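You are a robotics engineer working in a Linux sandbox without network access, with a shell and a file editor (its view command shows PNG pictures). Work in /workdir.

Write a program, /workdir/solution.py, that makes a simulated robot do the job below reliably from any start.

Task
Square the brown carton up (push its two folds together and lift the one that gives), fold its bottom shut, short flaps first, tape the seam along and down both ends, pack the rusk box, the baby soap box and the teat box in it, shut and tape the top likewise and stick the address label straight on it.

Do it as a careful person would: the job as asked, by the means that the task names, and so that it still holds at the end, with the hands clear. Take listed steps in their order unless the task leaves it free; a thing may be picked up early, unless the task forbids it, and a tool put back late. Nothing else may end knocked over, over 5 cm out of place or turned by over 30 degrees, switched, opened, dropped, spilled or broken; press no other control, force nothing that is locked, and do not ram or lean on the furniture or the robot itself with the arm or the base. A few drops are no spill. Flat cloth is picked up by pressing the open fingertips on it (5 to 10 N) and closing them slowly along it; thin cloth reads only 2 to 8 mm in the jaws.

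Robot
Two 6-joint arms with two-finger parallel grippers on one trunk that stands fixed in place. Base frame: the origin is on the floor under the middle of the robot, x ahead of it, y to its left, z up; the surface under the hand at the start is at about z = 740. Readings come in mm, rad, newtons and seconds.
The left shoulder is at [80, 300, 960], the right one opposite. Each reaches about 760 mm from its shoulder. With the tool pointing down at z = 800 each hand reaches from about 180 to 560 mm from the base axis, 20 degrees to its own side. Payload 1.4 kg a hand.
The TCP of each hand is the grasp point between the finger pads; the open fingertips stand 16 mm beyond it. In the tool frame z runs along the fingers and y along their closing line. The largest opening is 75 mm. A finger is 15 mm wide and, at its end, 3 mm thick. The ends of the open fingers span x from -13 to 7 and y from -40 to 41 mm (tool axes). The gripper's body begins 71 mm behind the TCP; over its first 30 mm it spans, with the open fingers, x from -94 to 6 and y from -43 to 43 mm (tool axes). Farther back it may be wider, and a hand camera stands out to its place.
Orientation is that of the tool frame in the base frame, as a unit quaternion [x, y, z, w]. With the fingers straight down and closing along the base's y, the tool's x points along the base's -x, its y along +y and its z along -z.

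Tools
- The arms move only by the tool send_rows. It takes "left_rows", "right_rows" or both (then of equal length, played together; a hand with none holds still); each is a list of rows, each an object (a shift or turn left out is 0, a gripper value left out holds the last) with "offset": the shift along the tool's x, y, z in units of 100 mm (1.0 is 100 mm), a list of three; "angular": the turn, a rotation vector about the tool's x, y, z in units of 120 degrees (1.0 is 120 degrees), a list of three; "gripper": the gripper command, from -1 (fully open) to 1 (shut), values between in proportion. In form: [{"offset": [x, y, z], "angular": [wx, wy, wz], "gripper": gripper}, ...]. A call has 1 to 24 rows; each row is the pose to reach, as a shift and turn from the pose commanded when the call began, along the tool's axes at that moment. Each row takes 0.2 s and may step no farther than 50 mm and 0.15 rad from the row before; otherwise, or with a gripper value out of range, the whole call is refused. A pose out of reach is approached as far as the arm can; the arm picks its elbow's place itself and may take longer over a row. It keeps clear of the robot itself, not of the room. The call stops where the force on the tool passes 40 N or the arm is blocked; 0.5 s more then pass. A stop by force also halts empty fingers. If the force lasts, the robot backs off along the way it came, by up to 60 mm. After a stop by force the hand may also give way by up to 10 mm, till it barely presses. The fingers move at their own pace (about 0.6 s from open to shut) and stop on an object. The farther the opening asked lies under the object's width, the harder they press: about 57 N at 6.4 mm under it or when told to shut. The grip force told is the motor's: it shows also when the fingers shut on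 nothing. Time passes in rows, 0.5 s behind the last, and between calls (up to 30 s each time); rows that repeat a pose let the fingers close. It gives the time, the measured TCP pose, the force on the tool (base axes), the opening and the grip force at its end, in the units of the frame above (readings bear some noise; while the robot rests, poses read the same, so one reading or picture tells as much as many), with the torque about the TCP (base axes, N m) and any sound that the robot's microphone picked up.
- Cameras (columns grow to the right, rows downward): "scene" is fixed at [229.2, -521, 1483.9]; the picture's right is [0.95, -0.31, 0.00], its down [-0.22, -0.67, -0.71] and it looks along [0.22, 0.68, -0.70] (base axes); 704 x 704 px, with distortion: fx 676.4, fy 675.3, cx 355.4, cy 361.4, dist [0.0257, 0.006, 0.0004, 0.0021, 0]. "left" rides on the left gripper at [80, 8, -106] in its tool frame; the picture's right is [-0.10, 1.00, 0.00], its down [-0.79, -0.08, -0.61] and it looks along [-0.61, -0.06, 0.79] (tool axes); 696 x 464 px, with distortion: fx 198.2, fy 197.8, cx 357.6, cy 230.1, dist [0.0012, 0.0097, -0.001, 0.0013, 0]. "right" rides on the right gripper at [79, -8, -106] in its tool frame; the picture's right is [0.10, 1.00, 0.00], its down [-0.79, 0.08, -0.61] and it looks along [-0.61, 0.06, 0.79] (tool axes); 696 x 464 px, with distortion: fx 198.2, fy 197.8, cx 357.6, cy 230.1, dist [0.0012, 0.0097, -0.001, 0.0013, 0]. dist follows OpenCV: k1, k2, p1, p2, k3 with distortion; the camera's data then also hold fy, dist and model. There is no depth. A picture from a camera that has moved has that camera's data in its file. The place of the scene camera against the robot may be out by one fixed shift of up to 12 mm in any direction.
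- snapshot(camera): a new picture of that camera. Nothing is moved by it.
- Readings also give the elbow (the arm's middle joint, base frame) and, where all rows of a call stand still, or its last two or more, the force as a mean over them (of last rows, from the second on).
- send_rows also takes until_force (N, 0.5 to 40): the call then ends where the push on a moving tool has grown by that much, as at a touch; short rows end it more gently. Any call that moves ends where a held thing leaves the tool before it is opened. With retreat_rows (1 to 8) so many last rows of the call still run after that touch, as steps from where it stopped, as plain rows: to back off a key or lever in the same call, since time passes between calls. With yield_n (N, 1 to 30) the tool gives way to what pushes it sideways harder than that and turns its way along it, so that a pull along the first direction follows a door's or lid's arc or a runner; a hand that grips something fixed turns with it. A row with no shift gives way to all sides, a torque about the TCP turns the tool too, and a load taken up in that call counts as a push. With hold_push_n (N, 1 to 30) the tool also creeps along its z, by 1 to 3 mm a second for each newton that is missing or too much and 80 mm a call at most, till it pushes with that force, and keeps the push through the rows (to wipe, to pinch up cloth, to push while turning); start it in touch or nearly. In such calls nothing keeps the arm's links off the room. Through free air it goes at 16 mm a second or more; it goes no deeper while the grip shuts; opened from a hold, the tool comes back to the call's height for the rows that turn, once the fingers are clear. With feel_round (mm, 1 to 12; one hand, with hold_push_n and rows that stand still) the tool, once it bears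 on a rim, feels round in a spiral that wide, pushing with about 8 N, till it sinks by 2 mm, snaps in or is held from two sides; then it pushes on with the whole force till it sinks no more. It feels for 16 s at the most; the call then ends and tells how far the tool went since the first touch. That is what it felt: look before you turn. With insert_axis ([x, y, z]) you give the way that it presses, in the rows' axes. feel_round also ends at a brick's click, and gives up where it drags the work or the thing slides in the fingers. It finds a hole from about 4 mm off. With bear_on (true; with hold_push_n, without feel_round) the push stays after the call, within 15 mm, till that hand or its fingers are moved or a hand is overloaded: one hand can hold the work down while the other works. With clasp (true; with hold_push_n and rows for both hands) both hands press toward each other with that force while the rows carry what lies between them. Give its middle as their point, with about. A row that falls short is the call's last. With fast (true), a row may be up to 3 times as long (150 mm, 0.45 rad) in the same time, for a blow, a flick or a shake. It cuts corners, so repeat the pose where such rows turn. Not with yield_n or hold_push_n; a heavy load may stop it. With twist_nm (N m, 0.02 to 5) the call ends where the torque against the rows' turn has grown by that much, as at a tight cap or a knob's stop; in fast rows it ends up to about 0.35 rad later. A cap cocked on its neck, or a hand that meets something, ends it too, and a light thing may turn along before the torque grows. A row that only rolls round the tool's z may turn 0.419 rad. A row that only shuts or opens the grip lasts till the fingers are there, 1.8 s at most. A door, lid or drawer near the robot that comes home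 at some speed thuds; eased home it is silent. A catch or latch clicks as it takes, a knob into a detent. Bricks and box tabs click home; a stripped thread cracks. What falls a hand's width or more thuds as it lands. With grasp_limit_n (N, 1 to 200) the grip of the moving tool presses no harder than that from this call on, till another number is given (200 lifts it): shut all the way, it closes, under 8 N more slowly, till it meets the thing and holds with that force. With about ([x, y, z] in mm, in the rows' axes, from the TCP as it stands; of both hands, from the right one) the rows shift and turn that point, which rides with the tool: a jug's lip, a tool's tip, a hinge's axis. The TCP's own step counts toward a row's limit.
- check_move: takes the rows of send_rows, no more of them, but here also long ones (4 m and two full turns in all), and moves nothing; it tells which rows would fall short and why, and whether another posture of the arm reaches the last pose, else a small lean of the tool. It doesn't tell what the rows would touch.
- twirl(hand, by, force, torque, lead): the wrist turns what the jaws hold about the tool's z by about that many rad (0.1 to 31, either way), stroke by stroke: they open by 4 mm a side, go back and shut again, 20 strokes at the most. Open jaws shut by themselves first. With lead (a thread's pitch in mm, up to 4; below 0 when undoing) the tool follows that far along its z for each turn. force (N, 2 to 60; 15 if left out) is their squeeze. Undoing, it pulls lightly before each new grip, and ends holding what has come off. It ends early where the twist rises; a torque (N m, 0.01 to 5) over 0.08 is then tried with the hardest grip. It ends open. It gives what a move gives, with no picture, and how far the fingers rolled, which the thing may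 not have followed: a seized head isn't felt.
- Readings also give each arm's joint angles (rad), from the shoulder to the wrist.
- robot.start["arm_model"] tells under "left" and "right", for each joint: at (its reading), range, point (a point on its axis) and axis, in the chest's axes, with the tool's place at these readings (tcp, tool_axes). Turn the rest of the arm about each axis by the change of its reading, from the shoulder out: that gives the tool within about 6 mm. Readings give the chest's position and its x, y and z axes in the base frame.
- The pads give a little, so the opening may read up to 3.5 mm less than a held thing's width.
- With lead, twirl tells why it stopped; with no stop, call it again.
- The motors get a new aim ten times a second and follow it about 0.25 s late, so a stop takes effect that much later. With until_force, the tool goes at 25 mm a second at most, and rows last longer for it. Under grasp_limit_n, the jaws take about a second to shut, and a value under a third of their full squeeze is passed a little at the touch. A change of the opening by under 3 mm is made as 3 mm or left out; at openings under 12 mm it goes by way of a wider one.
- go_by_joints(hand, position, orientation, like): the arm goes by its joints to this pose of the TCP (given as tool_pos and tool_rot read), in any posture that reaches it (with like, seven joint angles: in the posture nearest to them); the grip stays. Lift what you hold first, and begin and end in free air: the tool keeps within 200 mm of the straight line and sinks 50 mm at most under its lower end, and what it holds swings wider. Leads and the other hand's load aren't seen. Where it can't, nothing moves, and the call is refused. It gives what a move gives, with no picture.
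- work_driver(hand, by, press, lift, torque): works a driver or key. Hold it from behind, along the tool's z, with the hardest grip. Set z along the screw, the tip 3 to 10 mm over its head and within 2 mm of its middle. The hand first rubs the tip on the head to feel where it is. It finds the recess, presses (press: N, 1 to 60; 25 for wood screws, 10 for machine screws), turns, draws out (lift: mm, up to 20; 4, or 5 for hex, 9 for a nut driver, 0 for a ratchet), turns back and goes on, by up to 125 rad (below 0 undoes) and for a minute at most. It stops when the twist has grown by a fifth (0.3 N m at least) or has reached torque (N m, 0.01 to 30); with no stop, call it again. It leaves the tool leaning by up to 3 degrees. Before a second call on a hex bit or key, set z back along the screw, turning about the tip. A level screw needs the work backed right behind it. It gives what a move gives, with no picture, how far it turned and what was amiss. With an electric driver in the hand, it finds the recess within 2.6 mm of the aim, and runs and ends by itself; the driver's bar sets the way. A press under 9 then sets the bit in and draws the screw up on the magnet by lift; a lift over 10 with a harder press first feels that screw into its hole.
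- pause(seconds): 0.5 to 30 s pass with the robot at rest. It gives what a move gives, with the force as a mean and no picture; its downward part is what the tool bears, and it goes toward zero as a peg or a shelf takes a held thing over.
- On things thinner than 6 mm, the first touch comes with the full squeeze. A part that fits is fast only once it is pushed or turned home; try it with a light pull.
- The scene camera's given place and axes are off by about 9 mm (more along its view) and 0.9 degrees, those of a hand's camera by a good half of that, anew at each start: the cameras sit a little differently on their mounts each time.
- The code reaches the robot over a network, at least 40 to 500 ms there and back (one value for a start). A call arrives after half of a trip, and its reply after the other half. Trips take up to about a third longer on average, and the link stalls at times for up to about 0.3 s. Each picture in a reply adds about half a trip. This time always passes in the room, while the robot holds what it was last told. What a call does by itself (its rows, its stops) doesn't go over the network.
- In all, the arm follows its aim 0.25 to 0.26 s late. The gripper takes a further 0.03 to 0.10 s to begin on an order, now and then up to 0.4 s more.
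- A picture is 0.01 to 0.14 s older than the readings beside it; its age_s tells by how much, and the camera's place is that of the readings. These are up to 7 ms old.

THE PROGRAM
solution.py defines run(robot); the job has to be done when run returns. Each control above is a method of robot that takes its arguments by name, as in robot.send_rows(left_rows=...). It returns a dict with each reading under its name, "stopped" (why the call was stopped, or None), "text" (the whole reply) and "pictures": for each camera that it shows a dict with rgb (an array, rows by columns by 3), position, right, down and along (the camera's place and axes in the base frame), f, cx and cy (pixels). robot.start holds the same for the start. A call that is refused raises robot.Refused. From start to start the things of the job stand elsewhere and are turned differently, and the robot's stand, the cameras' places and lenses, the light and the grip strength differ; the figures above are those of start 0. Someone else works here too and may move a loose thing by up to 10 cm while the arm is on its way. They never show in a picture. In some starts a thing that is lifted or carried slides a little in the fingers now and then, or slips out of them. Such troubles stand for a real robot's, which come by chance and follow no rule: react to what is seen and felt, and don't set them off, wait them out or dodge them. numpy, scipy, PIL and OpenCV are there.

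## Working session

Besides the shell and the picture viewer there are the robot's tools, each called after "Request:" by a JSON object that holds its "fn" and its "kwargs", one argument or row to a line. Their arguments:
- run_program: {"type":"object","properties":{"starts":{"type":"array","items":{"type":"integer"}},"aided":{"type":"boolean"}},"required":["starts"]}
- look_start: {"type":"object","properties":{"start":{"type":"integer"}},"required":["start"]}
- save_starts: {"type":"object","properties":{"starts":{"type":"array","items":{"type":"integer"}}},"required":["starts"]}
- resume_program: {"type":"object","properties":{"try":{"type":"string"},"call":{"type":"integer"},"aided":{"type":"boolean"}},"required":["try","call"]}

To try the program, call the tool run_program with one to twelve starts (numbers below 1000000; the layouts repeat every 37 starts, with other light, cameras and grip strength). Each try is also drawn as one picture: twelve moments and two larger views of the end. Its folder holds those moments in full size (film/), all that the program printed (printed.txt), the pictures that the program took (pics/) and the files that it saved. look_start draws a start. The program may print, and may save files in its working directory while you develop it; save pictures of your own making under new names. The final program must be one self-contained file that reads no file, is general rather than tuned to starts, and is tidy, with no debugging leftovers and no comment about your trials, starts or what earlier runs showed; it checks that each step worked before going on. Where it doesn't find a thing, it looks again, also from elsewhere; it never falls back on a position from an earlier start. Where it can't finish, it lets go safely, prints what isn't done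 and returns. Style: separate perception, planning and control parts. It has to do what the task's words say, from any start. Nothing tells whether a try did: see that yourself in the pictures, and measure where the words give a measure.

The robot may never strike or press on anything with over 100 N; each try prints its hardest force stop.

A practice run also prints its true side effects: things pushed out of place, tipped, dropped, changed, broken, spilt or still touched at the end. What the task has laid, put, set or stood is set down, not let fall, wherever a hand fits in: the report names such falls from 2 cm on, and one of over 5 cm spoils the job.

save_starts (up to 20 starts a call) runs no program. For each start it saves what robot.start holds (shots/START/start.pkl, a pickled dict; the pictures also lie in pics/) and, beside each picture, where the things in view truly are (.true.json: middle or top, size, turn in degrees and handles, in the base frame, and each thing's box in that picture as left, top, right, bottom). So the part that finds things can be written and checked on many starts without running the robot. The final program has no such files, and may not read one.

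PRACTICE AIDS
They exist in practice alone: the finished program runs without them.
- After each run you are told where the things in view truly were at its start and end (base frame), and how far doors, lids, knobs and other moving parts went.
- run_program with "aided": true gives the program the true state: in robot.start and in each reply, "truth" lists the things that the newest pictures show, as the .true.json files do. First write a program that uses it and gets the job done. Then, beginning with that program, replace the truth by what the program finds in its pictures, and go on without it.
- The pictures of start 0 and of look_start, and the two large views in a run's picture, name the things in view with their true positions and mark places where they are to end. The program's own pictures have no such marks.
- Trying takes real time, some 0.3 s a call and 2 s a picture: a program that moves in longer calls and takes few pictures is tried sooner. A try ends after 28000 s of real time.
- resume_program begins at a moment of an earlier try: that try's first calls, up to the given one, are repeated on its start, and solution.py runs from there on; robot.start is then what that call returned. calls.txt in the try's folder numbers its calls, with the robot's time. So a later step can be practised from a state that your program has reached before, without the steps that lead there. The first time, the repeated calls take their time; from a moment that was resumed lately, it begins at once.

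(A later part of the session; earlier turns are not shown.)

Request:
{"fn": "run_program", "kwargs": {
  "starts": [14,17,1,33,23,26,27,28],
  "aided": true
}}

```text
start 14: the program ran to its end; ended at 986 s after 501 calls; force stops 1, the hardest at 57 N; side effects: none; picture: runs/096_start14/film.png
truly, at the start (base frame, mm): brown carton middle [386.0, -45.0, 742.0], turned -90.0 degrees; rusk box middle [296.0, 170.0, 760.0], turned -90.0 degrees; brown carton inside top [341.0, -45.0, 818.0], turned -90.0 degrees; baby soap box middle [391.0, 170.0, 756.0], turned -90.0 degrees; teat box middle [365.0, 344.0, 760.0], turned -52.0 degrees; address label middle [520.0, 190.0, 815.0], turned -90.0 degrees; brown carton left bottom flap middle [301.0, -10.0, 748.0], turned to 0.0 degrees (shut 90.0, open 0.0); brown carton front bottom flap middle [297.0, -45.0, 742.0], turned to 0.0 degrees (shut 90.0, open 0.0); brown carton left wall middle [386.0, -10.0, 748.0], turned to 2.0 degrees (shut 90.0, open 0.0); brown carton back bottom flap middle [297.0, -195.0, 751.0], turned to 0.0 degrees (shut 90.0, open 0.0); brown carton back wall middle [386.0, -195.0, 751.0], turned to 178.0 degrees (shut 90.0, open 0.0); brown carton right bottom flap middle [301.0, -230.0, 744.0], turned to -0.0 degrees (shut 90.0, open 0.0); brown carton left top flap middle [471.0, -10.0, 748.0], turned to 0.0 degrees (shut 90.0, open 0.0); brown carton right wall middle [386.0, -230.0, 744.0], turned to 2.0 degrees (shut 90.0, open 0.0); brown carton front top flap middle [475.0, -45.0, 742.0], turned to 0.0 degrees (shut 90.0, open 0.0); label feeder middle [546.0, 190.0, 777.0], turned -90.0 degrees
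truly, at the end (base frame, mm): brown carton middle [362.0, -120.0, 792.0], turned -175.0 degrees; baby soap box middle [414.0, 229.0, 767.0], turned -93.0 degrees; teat box middle [365.0, 344.0, 760.0], turned -52.0 degrees; address label middle [520.0, 190.0, 815.0], turned -90.0 degrees; blue tape gun middle [392.0, -451.0, 769.0], turned -95.0 degrees; brown carton front top flap middle [362.0, -120.0, 881.0], turned to 0.5 degrees (shut 90.0, open 0.0); brown carton back top flap middle [343.0, 32.0, 881.0], turned to 0.6 degrees (shut 90.0, open 0.0); label feeder middle [546.0, 190.0, 777.0], turned -90.0 degrees; brown carton back wall middle [343.0, 33.0, 792.0], turned to 92.5 degrees (shut 90.0, open 0.0); brown carton front bottom flap middle [359.0, -82.0, 742.0], turned to 90.2 degrees (shut 90.0, open 0.0); brown carton right top flap middle [242.0, -53.0, 877.0], turned to 1.2 degrees (shut 90.0, open 0.0); brown carton left top flap middle [464.0, -34.0, 877.0], turned to 0.2 degrees (shut 90.0, open 0.0); brown carton right wall middle [241.0, -53.0, 792.0], turned to 87.5 degrees (shut 90.0, open 0.0); brown carton left wall middle [464.0, -34.0, 792.0], turned to 87.5 degrees (shut 90.0, open 0.0); brown carton left bottom flap middle [426.0, -39.0, 746.0], turned to 89.9 degrees (shut 90.0, open 0.0); brown carton back bottom flap middle [346.0, -5.0, 742.0], turned to 90.2 degrees (shut 90.0, open 0.0)
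truly, parts that move: brown carton left bottom flap turns from 90 (shut) to 0 (open) degrees: 0 at the start, -9.9 to 159.3 on the way, 89.9 at the end; brown carton front bottom flap turns from 90 (shut) to 0 (open) degrees: 0 at the start, 0 to 90.3 on the way, 90.2 at the end; brown carton left wall turns from 90 (shut) to 0 (open) degrees: 2 at the start, 2 to 135 on the way, 87.5 at the end; brown carton back bottom flap turns from 90 (shut) to 0 (open) degrees: 0 at the start, -1.4 to 90.3 on the way, 90.2 at the end; brown carton back wall turns from 90 (shut) to 0 (open) degrees: 178 at the start, 45 to 178 on the way, 92.5 at the end; brown carton right bottom flap turns from 90 (shut) to 0 (open) degrees: -0 at the start, -0.4 to 95.3 on the way, 89.9 at the end; brown carton left top flap turns from 90 (shut) to 0 (open) degrees: 0 at the start, 0 to 0.2 on the way, 0.2 at the end; brown carton right wall turns from 90 (shut) to 0 (open) degrees: 2 at the start, 2 to 135 on the way, 87.5 at the end
Trying to square the carton up: injected 70
Trying to stand it on its top: injected stood
Trying to fold the bottom: injected near short 48
Trying to fold the bottom: injected far long 0
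Trying to fold the bottom: injected far short 72
Trying to turn the carton over: injected clasp#6
Trying to pack the baby soap box: there is no room for the fingers round the baby soap box
Trying to pack the baby soap box: the baby soap box is not to be seen
Trying to pack the baby soap box: the baby soap box is not to be seen
Trying to pack the baby soap box: stopped in row 6 (left hand): the force on the tool passed its limit at 57 N (the readings are from after the stop); the commanded pose is now the measured one

start 17: the program ran to its end; ended at 569 s after 246 calls; force stops 1, the hardest at 45 N; side effects: carton left bottom is still touched; carton back bottom is still touched; carton front bottom is still touched; picture: runs/096_start17/film.png
truly, at the start (base frame, mm): brown carton middle [434.0, -53.0, 742.0], turned -90.0 degrees; rusk box middle [329.0, 179.0, 760.0], turned -83.0 degrees; brown carton inside top [390.0, -53.0, 818.0], turned -90.0 degrees; baby soap box middle [441.0, 170.0, 756.0], turned -90.0 degrees; teat box middle [441.0, 357.0, 760.0], turned -100.0 degrees; address label middle [570.0, 190.0, 815.0], turned -90.0 degrees; brown carton front bottom flap middle [345.0, -53.0, 742.0], turned to 0.0 degrees (shut 90.0, open 0.0); brown carton left bottom flap middle [349.0, -18.0, 748.0], turned to 0.0 degrees (shut 90.0, open 0.0); brown carton back bottom flap middle [345.0, -203.0, 751.0], turned to 0.0 degrees (shut 90.0, open 0.0); brown carton left wall middle [434.0, -18.0, 748.0], turned to 2.0 degrees (shut 90.0, open 0.0); brown carton back wall middle [433.0, -203.0, 751.0], turned to 178.0 degrees (shut 90.0, open 0.0); brown carton right bottom flap middle [348.0, -238.0, 744.0], turned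 to -0.0 degrees (shut 90.0, open 0.0); brown carton right wall middle [433.0, -238.0, 744.0], turned to 2.0 degrees (shut 90.0, open 0.0); brown carton left top flap middle [519.0, -18.0, 748.0], turned to 0.0 degrees (shut 90.0, open 0.0); brown carton front top flap middle [523.0, -53.0, 742.0], turned to 0.0 degrees (shut 90.0, open 0.0); brown carton back top flap middle [522.0, -203.0, 751.0], turned to 0.0 degrees (shut 90.0, open 0.0)
truly, at the end (base frame, mm): brown carton middle [348.0, -77.0, 866.0], turned -69.0 degrees; rusk box middle [329.0, 179.0, 760.0], turned -83.0 degrees; brown carton inside top [420.0, -50.0, 911.0], turned -69.0 degrees; baby soap box middle [441.0, 170.0, 756.0], turned -90.0 degrees; teat box middle [441.0, 357.0, 760.0], turned -100.0 degrees; address label middle [570.0, 190.0, 815.0], turned -90.0 degrees; brown carton front bottom flap middle [347.0, -78.0, 955.0], turned to -1.5 degrees (shut 90.0, open 0.0); brown carton left bottom flap middle [393.0, 15.0, 913.0], turned to 89.8 degrees (shut 90.0, open 0.0); brown carton back bottom flap middle [460.0, -42.0, 929.0], turned to 72.5 degrees (shut 90.0, open 0.0); brown carton right bottom flap middle [449.0, -121.0, 914.0], turned to 89.2 degrees (shut 90.0, open 0.0); brown carton left wall middle [381.0, 52.0, 866.0], turned to 87.4 degrees (shut 90.0, open 0.0); brown carton back wall middle [494.0, -28.0, 866.0], turned to 92.6 degrees (shut 90.0, open 0.0); brown carton right wall middle [461.0, -157.0, 866.0], turned to 87.4 degrees (shut 90.0, open 0.0); brown carton front top flap middle [348.0, -77.0, 778.0], turned to 0.7 degrees (shut 90.0, open 0.0); brown carton left top flap middle [381.0, 52.0, 782.0], turned to -0.0 degrees (shut 90.0, open 0.0);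 brown carton back top flap middle [492.0, -29.0, 778.0], turned to 3.1 degrees (shut 90.0, open 0.0)
truly, parts that move: brown carton front bottom flap turns from 90 (shut) to 0 (open) degrees: 0 at the start, -11.7 to 0.1 on the way, -1.5 at the end; brown carton left bottom flap turns from 90 (shut) to 0 (open) degrees: 0 at the start, -8.7 to 158.6 on the way, 89.8 at the end; brown carton back bottom flap turns from 90 (shut) to 0 (open) degrees: 0 at the start, -2.2 to 89.9 on the way, 72.5 at the end; brown carton left wall turns from 90 (shut) to 0 (open) degrees: 2 at the start, 2 to 135 on the way, 87.4 at the end; brown carton back wall turns from 90 (shut) to 0 (open) degrees: 178 at the start, 45 to 178 on the way, 92.6 at the end; brown carton right bottom flap turns from 90 (shut) to 0 (open) degrees: -0 at the start, -0.1 to 89.7 on the way, 89.2 at the end; brown carton right wall turns from 90 (shut) to 0 (open) degrees: 2 at the start, 2 to 135 on the way, 87.4 at the end; brown carton left top flap turns from 90 (shut) to 0 (open) degrees: 0 at the start, 0 to 0 on the way, -0 at the end
Trying to square the carton up: injected 86
Trying to square the carton up: the fold slipped from the fingers
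Trying to fold the bottom: injected far long 58
Trying to fold the bottom: stopped in row 12 (right hand): the force on the tool passed its limit at 45 N (the readings are from after the stop); the commanded pose is now the measured one
Trying to fold the bottom: no free way for the right arm
Trying to fold the bottom: no free way for the right arm

start 1: the program ran to its end; ended at 371 s after 168 calls; force stops 0; side effects: none; picture: runs/096_start1/film.png
truly, at the start (base frame, mm): brown carton middle [312.0, -163.0, 742.0], turned -135.0 degrees; rusk box middle [385.0, 76.0, 760.0], turned -127.0 degrees; brown carton inside top [280.0, -132.0, 818.0], turned -135.0 degrees; baby soap box middle [467.0, -15.0, 756.0], turned -135.0 degrees; teat box middle [554.0, 120.0, 760.0], turned -138.0 degrees; address label middle [573.0, -92.0, 815.0], turned -135.0 degrees; brown carton front top flap middle [375.0, -226.0, 742.0], turned to 0.0 degrees (shut 90.0, open 0.0); brown carton left top flap middle [397.0, -199.0, 748.0], turned to 0.0 degrees (shut 90.0, open 0.0); brown carton left wall middle [337.0, -139.0, 748.0], turned to 2.0 degrees (shut 90.0, open 0.0); brown carton back top flap middle [269.0, -332.0, 751.0], turned to 0.0 degrees (shut 90.0, open 0.0); brown carton back wall middle [206.0, -269.0, 751.0], turned to 178.0 degrees (shut 90.0, open 0.0); brown carton left bottom flap middle [277.0, -79.0, 748.0], turned to 0.0 degrees (shut 90.0, open 0.0); brown carton front bottom flap middle [249.0, -101.0, 742.0], turned to 0.0 degrees (shut 90.0, open 0.0); brown carton back bottom flap middle [143.0, -207.0, 751.0], turned to 0.0 degrees (shut 90.0, open 0.0); carton leaflet middle [518.0, -472.0, 873.0], turned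 -134.0 degrees; label feeder middle [591.0, -110.0, 777.0], turned -135.0 degrees
truly, at the end (base frame, mm): brown carton middle [276.0, -163.0, 866.0], turned -57.0 degrees; rusk box middle [604.0, 244.0, 760.0], turned -128.0 degrees; brown carton inside top [340.0, -121.0, 911.0], turned -57.0 degrees; baby soap box middle [495.0, 229.0, 756.0], turned -135.0 degrees; teat box middle [554.0, 120.0, 760.0], turned -138.0 degrees; address label middle [573.0, -92.0, 815.0], turned -135.0 degrees; brown carton right bottom flap middle [407.0, -227.0, 951.0], turned to -0.0 degrees (shut 90.0, open 0.0); brown carton right wall middle [407.0, -227.0, 866.0], turned to 79.7 degrees (shut 90.0, open 0.0); carton leaflet middle [518.0, -472.0, 873.0], turned -134.0 degrees; brown carton right top flap middle [407.0, -227.0, 782.0], turned to -0.1 degrees (shut 90.0, open 0.0); blue tape gun middle [260.0, -440.0, 769.0], turned -129.0 degrees; brown carton front bottom flap middle [276.0, -163.0, 955.0], turned to 0.1 degrees (shut 90.0, open 0.0); brown carton back bottom flap middle [417.0, -104.0, 955.0], turned to 0.7 degrees (shut 90.0, open 0.0); brown carton front top flap middle [276.0, -163.0, 778.0], turned to 0.8 degrees (shut 90.0, open 0.0); brown carton back wall middle [417.0, -103.0, 866.0], turned to 100.3 degrees (shut 90.0, open 0.0); brown carton back top flap middle [417.0, -104.0, 778.0], turned to 0.5 degrees (shut 90.0, open 0.0)
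truly, parts that move: brown carton front top flap turns from 90 (shut) to 0 (open) degrees: 0 at the start, 0 to 0.8 on the way, 0.8 at the end; brown carton left top flap turns from 90 (shut) to 0 (open) degrees: 0 at the start, 0 to 0 on the way, 0 at the end; brown carton left wall turns from 90 (shut) to 0 (open) degrees: 2 at the start, 2 to 135 on the way, 79.7 at the end; brown carton back top flap turns from 90 (shut) to 0 (open) degrees: 0 at the start, 0 to 0.6 on the way, 0.5 at the end; brown carton back wall turns from 90 (shut) to 0 (open) degrees: 178 at the start, 45 to 178 on the way, 100.3 at the end; brown carton left bottom flap turns from 90 (shut) to 0 (open) degrees: 0 at the start, 0 to 0 on the way, 0 at the end; brown carton front bottom flap turns from 90 (shut) to 0 (open) degrees: 0 at the start, 0 to 0.1 on the way, 0.1 at the end; brown carton back bottom flap turns from 90 (shut) to 0 (open) degrees: 0 at the start, -1.3 to 0.7 on the way, 0.7 at the end
Trying to fold the bottom: the carton is not to be seen
Trying to fold the bottom: the carton is not to be seen
Trying to fold the bottom: the carton is not to be seen
Trying to fold the bottom: the carton is not to be seen

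start 33: the program ran to its end; ended at 1145 s after 604 calls; force stops 0; side effects: none; picture: runs/096_start33/film.png
truly, at the start (base frame, mm): brown carton middle [382.0, -234.0, 742.0], turned -135.0 degrees; rusk box middle [457.0, -5.0, 760.0], turned -136.0 degrees; brown carton inside top [351.0, -203.0, 818.0], turned -135.0 degrees; baby soap box middle [542.0, -82.0, 756.0], turned -143.0 degrees; teat box middle [628.0, 58.0, 760.0], turned -152.0 degrees; address label middle [643.0, -163.0, 815.0], turned -135.0 degrees; brown carton left bottom flap middle [347.0, -149.0, 748.0], turned to 0.0 degrees (shut 90.0, open 0.0); brown carton front bottom flap middle [320.0, -171.0, 742.0], turned to 0.0 degrees (shut 90.0, open 0.0); brown carton left wall middle [407.0, -209.0, 748.0], turned to 2.0 degrees (shut 90.0, open 0.0); brown carton back bottom flap middle [214.0, -277.0, 751.0], turned to 0.0 degrees (shut 90.0, open 0.0); brown carton back wall middle [276.0, -340.0, 751.0], turned to 178.0 degrees (shut 90.0, open 0.0); brown carton left top flap middle [467.0, -269.0, 748.0], turned to 0.0 degrees (shut 90.0, open 0.0); brown carton front top flap middle [445.0, -297.0, 742.0], turned to 0.0 degrees (shut 90.0, open 0.0); cooktop dial middle [550.0, 522.0, 887.0], turned to 210.0 degrees (shut 210.0, open 0.0); brown carton right bottom flap middle [192.0, -305.0, 744.0], turned to -0.0 degrees (shut 90.0, open 0.0); brown carton back top flap middle [339.0, -403.0, 751.0], turned to 0.0 degrees (shut 90.0, open 0.0)
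truly, at the end (base frame, mm): brown carton middle [340.0, -262.0, 792.0], turned 128.0 degrees; address label middle [379.0, -233.0, 845.0], turned -142.0 degrees; brown carton left top flap middle [445.0, -272.0, 839.0], turned to 89.9 degrees (shut 90.0, open 0.0); brown carton front top flap middle [370.0, -239.0, 843.0], turned to 90.2 degrees (shut 90.0, open 0.0); brown carton left wall middle [469.0, -302.0, 792.0], turned to 89.1 degrees (shut 90.0, open 0.0); brown carton back top flap middle [429.0, -189.0, 843.0], turned to 90.2 degrees (shut 90.0, open 0.0); brown carton right top flap middle [354.0, -156.0, 839.0], turned to 89.9 degrees (shut 90.0, open 0.0); brown carton back wall middle [459.0, -166.0, 792.0], turned to 90.9 degrees (shut 90.0, open 0.0); carton leaflet middle [598.0, -518.0, 873.0], turned -139.0 degrees; brown carton back bottom flap middle [429.0, -189.0, 742.0], turned to 90.0 degrees (shut 90.0, open 0.0); brown carton right wall middle [330.0, -126.0, 792.0], turned to 89.1 degrees (shut 90.0, open 0.0); blue tape gun middle [112.0, -581.0, 769.0], turned -33.0 degrees; label feeder middle [662.0, -181.0, 777.0], turned -135.0 degrees
truly, parts that move: brown carton left bottom flap turns from 90 (shut) to 0 (open) degrees: 0 at the start, -9.1 to 157.9 on the way, 89.7 at the end; brown carton front bottom flap turns from 90 (shut) to 0 (open) degrees: 0 at the start, -1.9 to 90.3 on the way, 90 at the end; brown carton left wall turns from 90 (shut) to 0 (open) degrees: 2 at the start, 2 to 135 on the way, 89.1 at the end; brown carton back bottom flap turns from 90 (shut) to 0 (open) degrees: 0 at the start, -2.2 to 90.3 on the way, 90 at the end; brown carton back wall turns from 90 (shut) to 0 (open) degrees: 178 at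 the start, 45 to 178 on the way, 90.9 at the end; brown carton left top flap turns from 90 (shut) to 0 (open) degrees: 0 at the start, 0 to 93.3 on the way, 89.9 at the end; brown carton front top flap turns from 90 (shut) to 0 (open) degrees: 0 at the start, -2.4 to 90.3 on the way, 90.2 at the end; cooktop dial turns from 210 (shut) to 0 (open) degrees: 210 at the start, 210 to 210 on the way, 210 at the end

start 23: the program ran to its end; ended at 903 s after 514 calls; force stops 0; side effects: none; picture: runs/096_start23/film.png
truly, at the start (base frame, mm): brown carton middle [486.0, -45.0, 742.0], turned -90.0 degrees; rusk box middle [382.0, 170.0, 760.0], turned -89.0 degrees; brown carton inside top [441.0, -45.0, 818.0], turned -90.0 degrees; baby soap box middle [492.0, 173.0, 756.0], turned -91.0 degrees; teat box middle [471.0, 360.0, 760.0], turned -108.0 degrees; address label middle [620.0, 190.0, 815.0], turned -90.0 degrees; brown carton front bottom flap middle [397.0, -45.0, 742.0], turned to 0.0 degrees (shut 90.0, open 0.0); brown carton left bottom flap middle [401.0, -10.0, 748.0], turned to 0.0 degrees (shut 90.0, open 0.0); brown carton back bottom flap middle [397.0, -195.0, 751.0], turned to 0.0 degrees (shut 90.0, open 0.0); brown carton right bottom flap middle [401.0, -230.0, 744.0], turned to -0.0 degrees (shut 90.0, open 0.0); brown carton left wall middle [486.0, -10.0, 748.0], turned to 2.0 degrees (shut 90.0, open 0.0); brown carton back wall middle [486.0, -195.0, 751.0], turned to 178.0 degrees (shut 90.0, open 0.0); label feeder middle [646.0, 190.0, 777.0], turned -90.0 degrees; brown carton right wall middle [486.0, -230.0, 744.0], turned to 2.0 degrees (shut 90.0, open 0.0); brown carton left top flap middle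 [571.0, -10.0, 748.0], turned to 0.0 degrees (shut 90.0, open 0.0); brown carton front top flap middle [575.0, -45.0, 742.0], turned to 0.0 degrees (shut 90.0, open 0.0)
truly, at the end (base frame, mm): brown carton middle [417.0, -128.0, 792.0], turned 133.0 degrees; address label middle [450.0, -101.0, 845.0], turned -138.0 degrees; blue tape gun middle [502.0, -462.0, 769.0], turned 10.0 degrees; brown carton front top flap middle [445.0, -102.0, 843.0], turned to 90.3 degrees (shut 90.0, open 0.0); brown carton left top flap middle [523.0, -129.0, 839.0], turned to 90.0 degrees (shut 90.0, open 0.0); brown carton left wall middle [549.0, -156.0, 792.0], turned to 89.4 degrees (shut 90.0, open 0.0); brown carton front bottom flap middle [445.0, -102.0, 742.0], turned to 90.0 degrees (shut 90.0, open 0.0); brown carton back top flap middle [501.0, -48.0, 843.0], turned to 90.3 degrees (shut 90.0, open 0.0); brown carton right wall middle [397.0, 7.0, 792.0], turned to 89.4 degrees (shut 90.0, open 0.0); brown carton right top flap middle [423.0, -21.0, 839.0], turned to 90.0 degrees (shut 90.0, open 0.0); cooktop dial middle [70.0, 609.0, 887.0], turned to 210.0 degrees (shut 210.0, open 0.0); label feeder middle [646.0, 190.0, 777.0], turned -90.0 degrees; brown carton back wall middle [529.0, -22.0, 792.0], turned to 90.6 degrees (shut 90.0, open 0.0)
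truly, parts that move: brown carton front bottom flap turns from 90 (shut) to 0 (open) degrees: 0 at the start, -0.9 to 90.3 on the way, 90 at the end; brown carton left bottom flap turns from 90 (shut) to 0 (open) degrees: 0 at the start, -9.1 to 159 on the way, 89.7 at the end; brown carton back bottom flap turns from 90 (shut) to 0 (open) degrees: 0 at the start, -1.4 to 90.3 on the way, 90 at the end; brown carton right bottom flap turns from 90 (shut) to 0 (open) degrees: -0 at the start, -0 to 90 on the way, 89.7 at the end; brown carton left wall turns from 90 (shut) to 0 (open) degrees: 2 at the start, 2 to 135 on the way, 89.4 at the end; brown carton back wall turns from 90 (shut) to 0 (open) degrees: 178 at the start, 45 to 178 on the way, 90.6 at the end; brown carton right wall turns from 90 (shut) to 0 (open) degrees: 2 at the start, 2 to 135 on the way, 89.4 at the end; brown carton left top flap turns from 90 (shut) to 0 (open) degrees: 0 at the start, -0.9 to 91.2 on the way, 90 at the end

start 26: the program ran to its end; ended at 917 s after 530 calls; force stops 0; side effects: none; picture: runs/096_start26/film.png
truly, at the start (base frame, mm): brown carton middle [486.0, -45.0, 742.0], turned -90.0 degrees; rusk box middle [391.0, 170.0, 760.0], turned -90.0 degrees; brown carton inside top [441.0, -45.0, 818.0], turned -90.0 degrees; baby soap box middle [491.0, 170.0, 756.0], turned -90.0 degrees; teat box middle [449.0, 298.0, 760.0], turned -108.0 degrees; address label middle [620.0, 190.0, 815.0], turned -90.0 degrees; brown carton left bottom flap middle [401.0, -10.0, 748.0], turned to 0.0 degrees (shut 90.0, open 0.0); brown carton front bottom flap middle [397.0, -45.0, 742.0], turned to 0.0 degrees (shut 90.0, open 0.0);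 brown carton back bottom flap middle [397.0, -195.0, 751.0], turned to 0.0 degrees (shut 90.0, open 0.0); brown carton left wall middle [486.0, -10.0, 748.0], turned to 2.0 degrees (shut 90.0, open 0.0); brown carton right bottom flap middle [401.0, -230.0, 744.0], turned to -0.0 degrees (shut 90.0, open 0.0); brown carton back wall middle [486.0, -195.0, 751.0], turned to 178.0 degrees (shut 90.0, open 0.0); brown carton right wall middle [486.0, -230.0, 744.0], turned to 2.0 degrees (shut 90.0, open 0.0); brown carton left top flap middle [571.0, -10.0, 748.0], turned to 0.0 degrees (shut 90.0, open 0.0); brown carton front top flap middle [575.0, -45.0, 742.0], turned to 0.0 degrees (shut 90.0, open 0.0); brown carton back top flap middle [575.0, -195.0, 751.0], turned to 0.0 degrees (shut 90.0, open 0.0)
truly, at the end (base frame, mm): brown carton middle [416.0, -125.0, 792.0], turned 131.0 degrees; address label middle [449.0, -92.0, 845.0], turned -139.0 degrees; blue tape gun middle [527.0, -499.0, 769.0], turned 3.0 degrees; brown carton front top flap middle [445.0, -100.0, 843.0], turned to 90.3 degrees (shut 90.0, open 0.0); brown carton left top flap middle [522.0, -129.0, 839.0], turned to 89.9 degrees (shut 90.0, open 0.0); brown carton left wall middle [547.0, -157.0, 792.0], turned to 89.2 degrees (shut 90.0, open 0.0); brown carton front bottom flap middle [445.0, -100.0, 742.0], turned to 90.0 degrees (shut 90.0, open 0.0); brown carton back top flap middle [502.0, -47.0, 843.0], turned to 90.2 degrees (shut 90.0, open 0.0); brown carton right wall middle [399.0, 10.0, 792.0], turned to 89.2 degrees (shut 90.0, open 0.0); brown carton right top flap middle [425.0, -18.0, 839.0], turned to 90.0 degrees (shut 90.0, open 0.0); label feeder middle [646.0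, 190.0, 777.0], turned -90.0 degrees; brown carton back wall middle [530.0, -22.0, 792.0], turned to 90.8 degrees (shut 90.0, open 0.0)
truly, parts that move: brown carton left bottom flap turns from 90 (shut) to 0 (open) degrees: 0 at the start, -9.3 to 160.3 on the way, 89.7 at the end; brown carton front bottom flap turns from 90 (shut) to 0 (open) degrees: 0 at the start, -0.8 to 90.3 on the way, 90 at the end; brown carton back bottom flap turns from 90 (shut) to 0 (open) degrees: 0 at the start, -1.4 to 90.3 on the way, 90 at the end; brown carton left wall turns from 90 (shut) to 0 (open) degrees: 2 at the start, 2 to 135 on the way, 89.2 at the end; brown carton right bottom flap turns from 90 (shut) to 0 (open) degrees: -0 at the start, -0 to 92.8 on the way, 89.7 at the end; brown carton back wall turns from 90 (shut) to 0 (open) degrees: 178 at the start, 45 to 178 on the way, 90.8 at the end; brown carton right wall turns from 90 (shut) to 0 (open) degrees: 2 at the start, 2 to 135 on the way, 89.2 at the end; brown carton left top flap turns from 90 (shut) to 0 (open) degrees: 0 at the start, -0.7 to 94.1 on the way, 89.9 at the end
Trying to pack the rusk box: there is no room for the fingers round the rusk box

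start 27: the program ran to its end; ended at 573 s after 219 calls; force stops 0; side effects: none; picture: runs/096_start27/film.png
truly, at the start (base frame, mm): brown carton middle [486.0, -45.0, 742.0], turned -90.0 degrees; rusk box middle [382.0, 170.0, 760.0], turned -90.0 degrees; brown carton inside top [441.0, -45.0, 818.0], turned -90.0 degrees; baby soap box middle [491.0, 179.0, 756.0], turned -90.0 degrees; teat box middle [446.0, 339.0, 760.0], turned -96.0 degrees; address label middle [620.0, 190.0, 815.0], turned -90.0 degrees; brown carton front bottom flap middle [397.0, -45.0, 742.0], turned to 0.0 degrees (shut 90.0, open 0.0); brown carton left bottom flap middle [401.0, -10.0, 748.0], turned to 0.0 degrees (shut 90.0, open 0.0); brown carton back bottom flap middle [397.0, -195.0, 751.0], turned to 0.0 degrees (shut 90.0, open 0.0); brown carton right bottom flap middle [401.0, -230.0, 744.0], turned to -0.0 degrees (shut 90.0, open 0.0); brown carton left wall middle [486.0, -10.0, 748.0], turned to 2.0 degrees (shut 90.0, open 0.0); brown carton back wall middle [486.0, -195.0, 751.0], turned to 178.0 degrees (shut 90.0, open 0.0); brown carton right wall middle [486.0, -230.0, 744.0], turned to 2.0 degrees (shut 90.0, open 0.0); label feeder middle [646.0, 190.0, 777.0], turned -90.0 degrees; brown carton left top flap middle [571.0, -10.0, 748.0], turned to 0.0 degrees (shut 90.0, open 0.0); brown carton front top flap middle [575.0, -45.0, 742.0], turned to 0.0 degrees (shut 90.0, open 0.0)
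truly, at the end (base frame, mm): rusk box middle [382.0, 170.0, 760.0], turned -90.0 degrees; brown carton inside top [441.0, -45.0, 818.0], turned -90.0 degrees; baby soap box middle [491.0, 179.0, 756.0], turned -90.0 degrees; teat box middle [446.0, 339.0, 760.0], turned -96.0 degrees; address label middle [620.0, 190.0, 815.0], turned -90.0 degrees; brown carton right bottom flap middle [401.0, -230.0, 744.0], turned to -0.0 degrees (shut 90.0, open 0.0); blue tape gun middle [503.0, -459.0, 769.0], turned -3.0 degrees; brown carton back bottom flap middle [397.0, -195.0, 751.0], turned to 0.0 degrees (shut 90.0, open 0.0); brown carton right wall middle [486.0, -230.0, 744.0], turned to 2.0 degrees (shut 90.0, open 0.0); brown carton back wall middle [486.0, -195.0, 751.0], turned to 178.0 degrees (shut 90.0, open 0.0); brown carton back top flap middle [575.0, -195.0, 751.0], turned to 0.0 degrees (shut 90.0, open 0.0); brown carton front bottom flap middle [397.0, -45.0, 742.0], turned to 0.0 degrees (shut 90.0, open 0.0); label feeder middle [646.0, 190.0, 777.0], turned -90.0 degrees; brown carton left bottom flap middle [401.0, -10.0, 748.0], turned to 0.0 degrees (shut 90.0, open 0.0); brown carton left wall middle [486.0, -10.0, 748.0], turned to 2.0 degrees (shut 90.0, open 0.0); brown carton front top flap middle [575.0, -45.0, 742.0], turned to 0.0 degrees (shut 90.0, open 0.0)
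truly, parts that move: brown carton front bottom flap turns from 90 (shut) to 0 (open) degrees: 0 at the start, 0 to 0 on the way, 0 at the end; brown carton left bottom flap turns from 90 (shut) to 0 (open) degrees: 0 at the start, 0 to 0 on the way, 0 at the end; brown carton back bottom flap turns from 90 (shut) to 0 (open) degrees: 0 at the start, 0 to 0 on the way, 0 at the end; brown carton right bottom flap turns from 90 (shut) to 0 (open) degrees: -0 at the start, -0 to -0 on the way, -0 at the end; brown carton left wall turns from 90 (shut) to 0 (open) degrees: 2 at the start, 2 to 2 on the way, 2 at the end; brown carton back wall turns from 90 (shut) to 0 (open) degrees: 178 at the start, 178 to 178 on the way, 178 at the end; brown carton right wall turns from 90 (shut) to 0 (open) degrees: 2 at the start, 2 to 2 on the way, 2 at the end; brown carton left top flap turns from 90 (shut) to 0 (open) degrees: 0 at the start, 0 to 0 on the way, 0 at the end
Trying to find the things: not found: gun
Trying to find the things: not found: gun
Trying to find the things: not found: gun
Trying to find the things: not found: gun

start 28: the program ran to its end; ended at 931 s after 516 calls; force stops 0; side effects: none; picture: runs/096_start28/film.png
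truly, at the start (base frame, mm): brown carton middle [436.0, -45.0, 742.0], turned -90.0 degrees; rusk box middle [321.0, 170.0, 760.0], turned -88.0 degrees; brown carton inside top [391.0, -45.0, 818.0], turned -90.0 degrees; baby soap box middle [444.0, 179.0, 756.0], turned -94.0 degrees; teat box middle [416.0, 344.0, 760.0], turned 62.0 degrees; address label middle [570.0, 190.0, 815.0], turned -90.0 degrees; brown carton front bottom flap middle [347.0, -45.0, 742.0], turned to 0.0 degrees (shut 90.0, open 0.0); brown carton left bottom flap middle [351.0, -10.0, 748.0], turned to 0.0 degrees (shut 90.0, open 0.0); brown carton back bottom flap middle [347.0, -195.0, 751.0], turned to 0.0 degrees (shut 90.0, open 0.0); brown carton right bottom flap middle [351.0, -230.0, 744.0], turned to -0.0 degrees (shut 90.0, open 0.0); brown carton left wall middle [436.0, -10.0, 748.0], turned to 2.0 degrees (shut 90.0, open 0.0); brown carton back wall middle [436.0, -195.0, 751.0], turned to 178.0 degrees (shut 90.0, open 0.0); brown carton right wall middle [436.0, -230.0, 744.0], turned to 2.0 degrees (shut 90.0, open 0.0); brown carton front top flap middle [525.0, -45.0, 742.0], turned to 0.0 degrees (shut 90.0, open 0.0); brown carton left top flap middle [521.0, -10.0, 748.0], turned to 0.0 degrees (shut 90.0, open 0.0); label feeder middle [596.0, 190.0, 777.0], turned -90.0 degrees
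truly, at the end (base frame, mm): brown carton middle [413.0, -127.0, 792.0], turned 131.0 degrees; address label middle [454.0, -96.0, 845.0], turned -138.0 degrees; blue tape gun middle [460.0, -477.0, 769.0], turned 10.0 degrees; brown carton front top flap middle [442.0, -102.0, 843.0], turned to 90.3 degrees (shut 90.0, open 0.0); brown carton left top flap middle [519.0, -132.0, 839.0], turned to 89.9 degrees (shut 90.0, open 0.0); brown carton left wall middle [544.0, -161.0, 792.0], turned to 89.4 degrees (shut 90.0, open 0.0); brown carton front bottom flap middle [442.0, -102.0, 742.0], turned to 90.0 degrees (shut 90.0, open 0.0); label feeder middle [596.0, 190.0, 777.0], turned -90.0 degrees; brown carton back top flap middle [499.0, -50.0, 843.0], turned to 90.2 degrees (shut 90.0, open 0.0); brown carton right wall middle [397.0, 8.0, 792.0], turned to 89.4 degrees (shut 90.0, open 0.0); brown carton right top flap middle [423.0, -20.0, 839.0], turned to 90.0 degrees (shut 90.0, open 0.0); brown carton back wall middle [528.0, -25.0, 792.0], turned to 90.6 degrees (shut 90.0, open 0.0); cooktop dial middle [20.0, 609.0, 887.0], turned to 210.0 degrees (shut 210.0, open 0.0)
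truly, parts that move: brown carton front bottom flap turns from 90 (shut) to 0 (open) degrees: 0 at the start, -0.8 to 90.3 on the way, 90 at the end; brown carton left bottom flap turns from 90 (shut) to 0 (open) degrees: 0 at the start, -9.3 to 157 on the way, 89.7 at the end; brown carton back bottom flap turns from 90 (shut) to 0 (open) degrees: 0 at the start, -1.4 to 90.3 on the way, 90 at the end; brown carton right bottom flap turns from 90 (shut) to 0 (open) degrees: -0 at the start, -0 to 91.1 on the way, 89.7 at the end; brown carton left wall turns from 90 (shut) to 0 (open) degrees: 2 at the start, 2 to 135 on the way, 89.4 at the end; brown carton back wall turns from 90 (shut) to 0 (open) degrees: 178 at the start, 45 to 178 on the way, 90.6 at the end; brown carton right wall turns from 90 (shut) to 0 (open) degrees: 2 at the start, 2 to 135 on the way, 89.4 at the end; brown carton front top flap turns from 90 (shut) to 0 (open) degrees: 0 at the start, -1.8 to 90.3 on the way, 90.3 at the end
```

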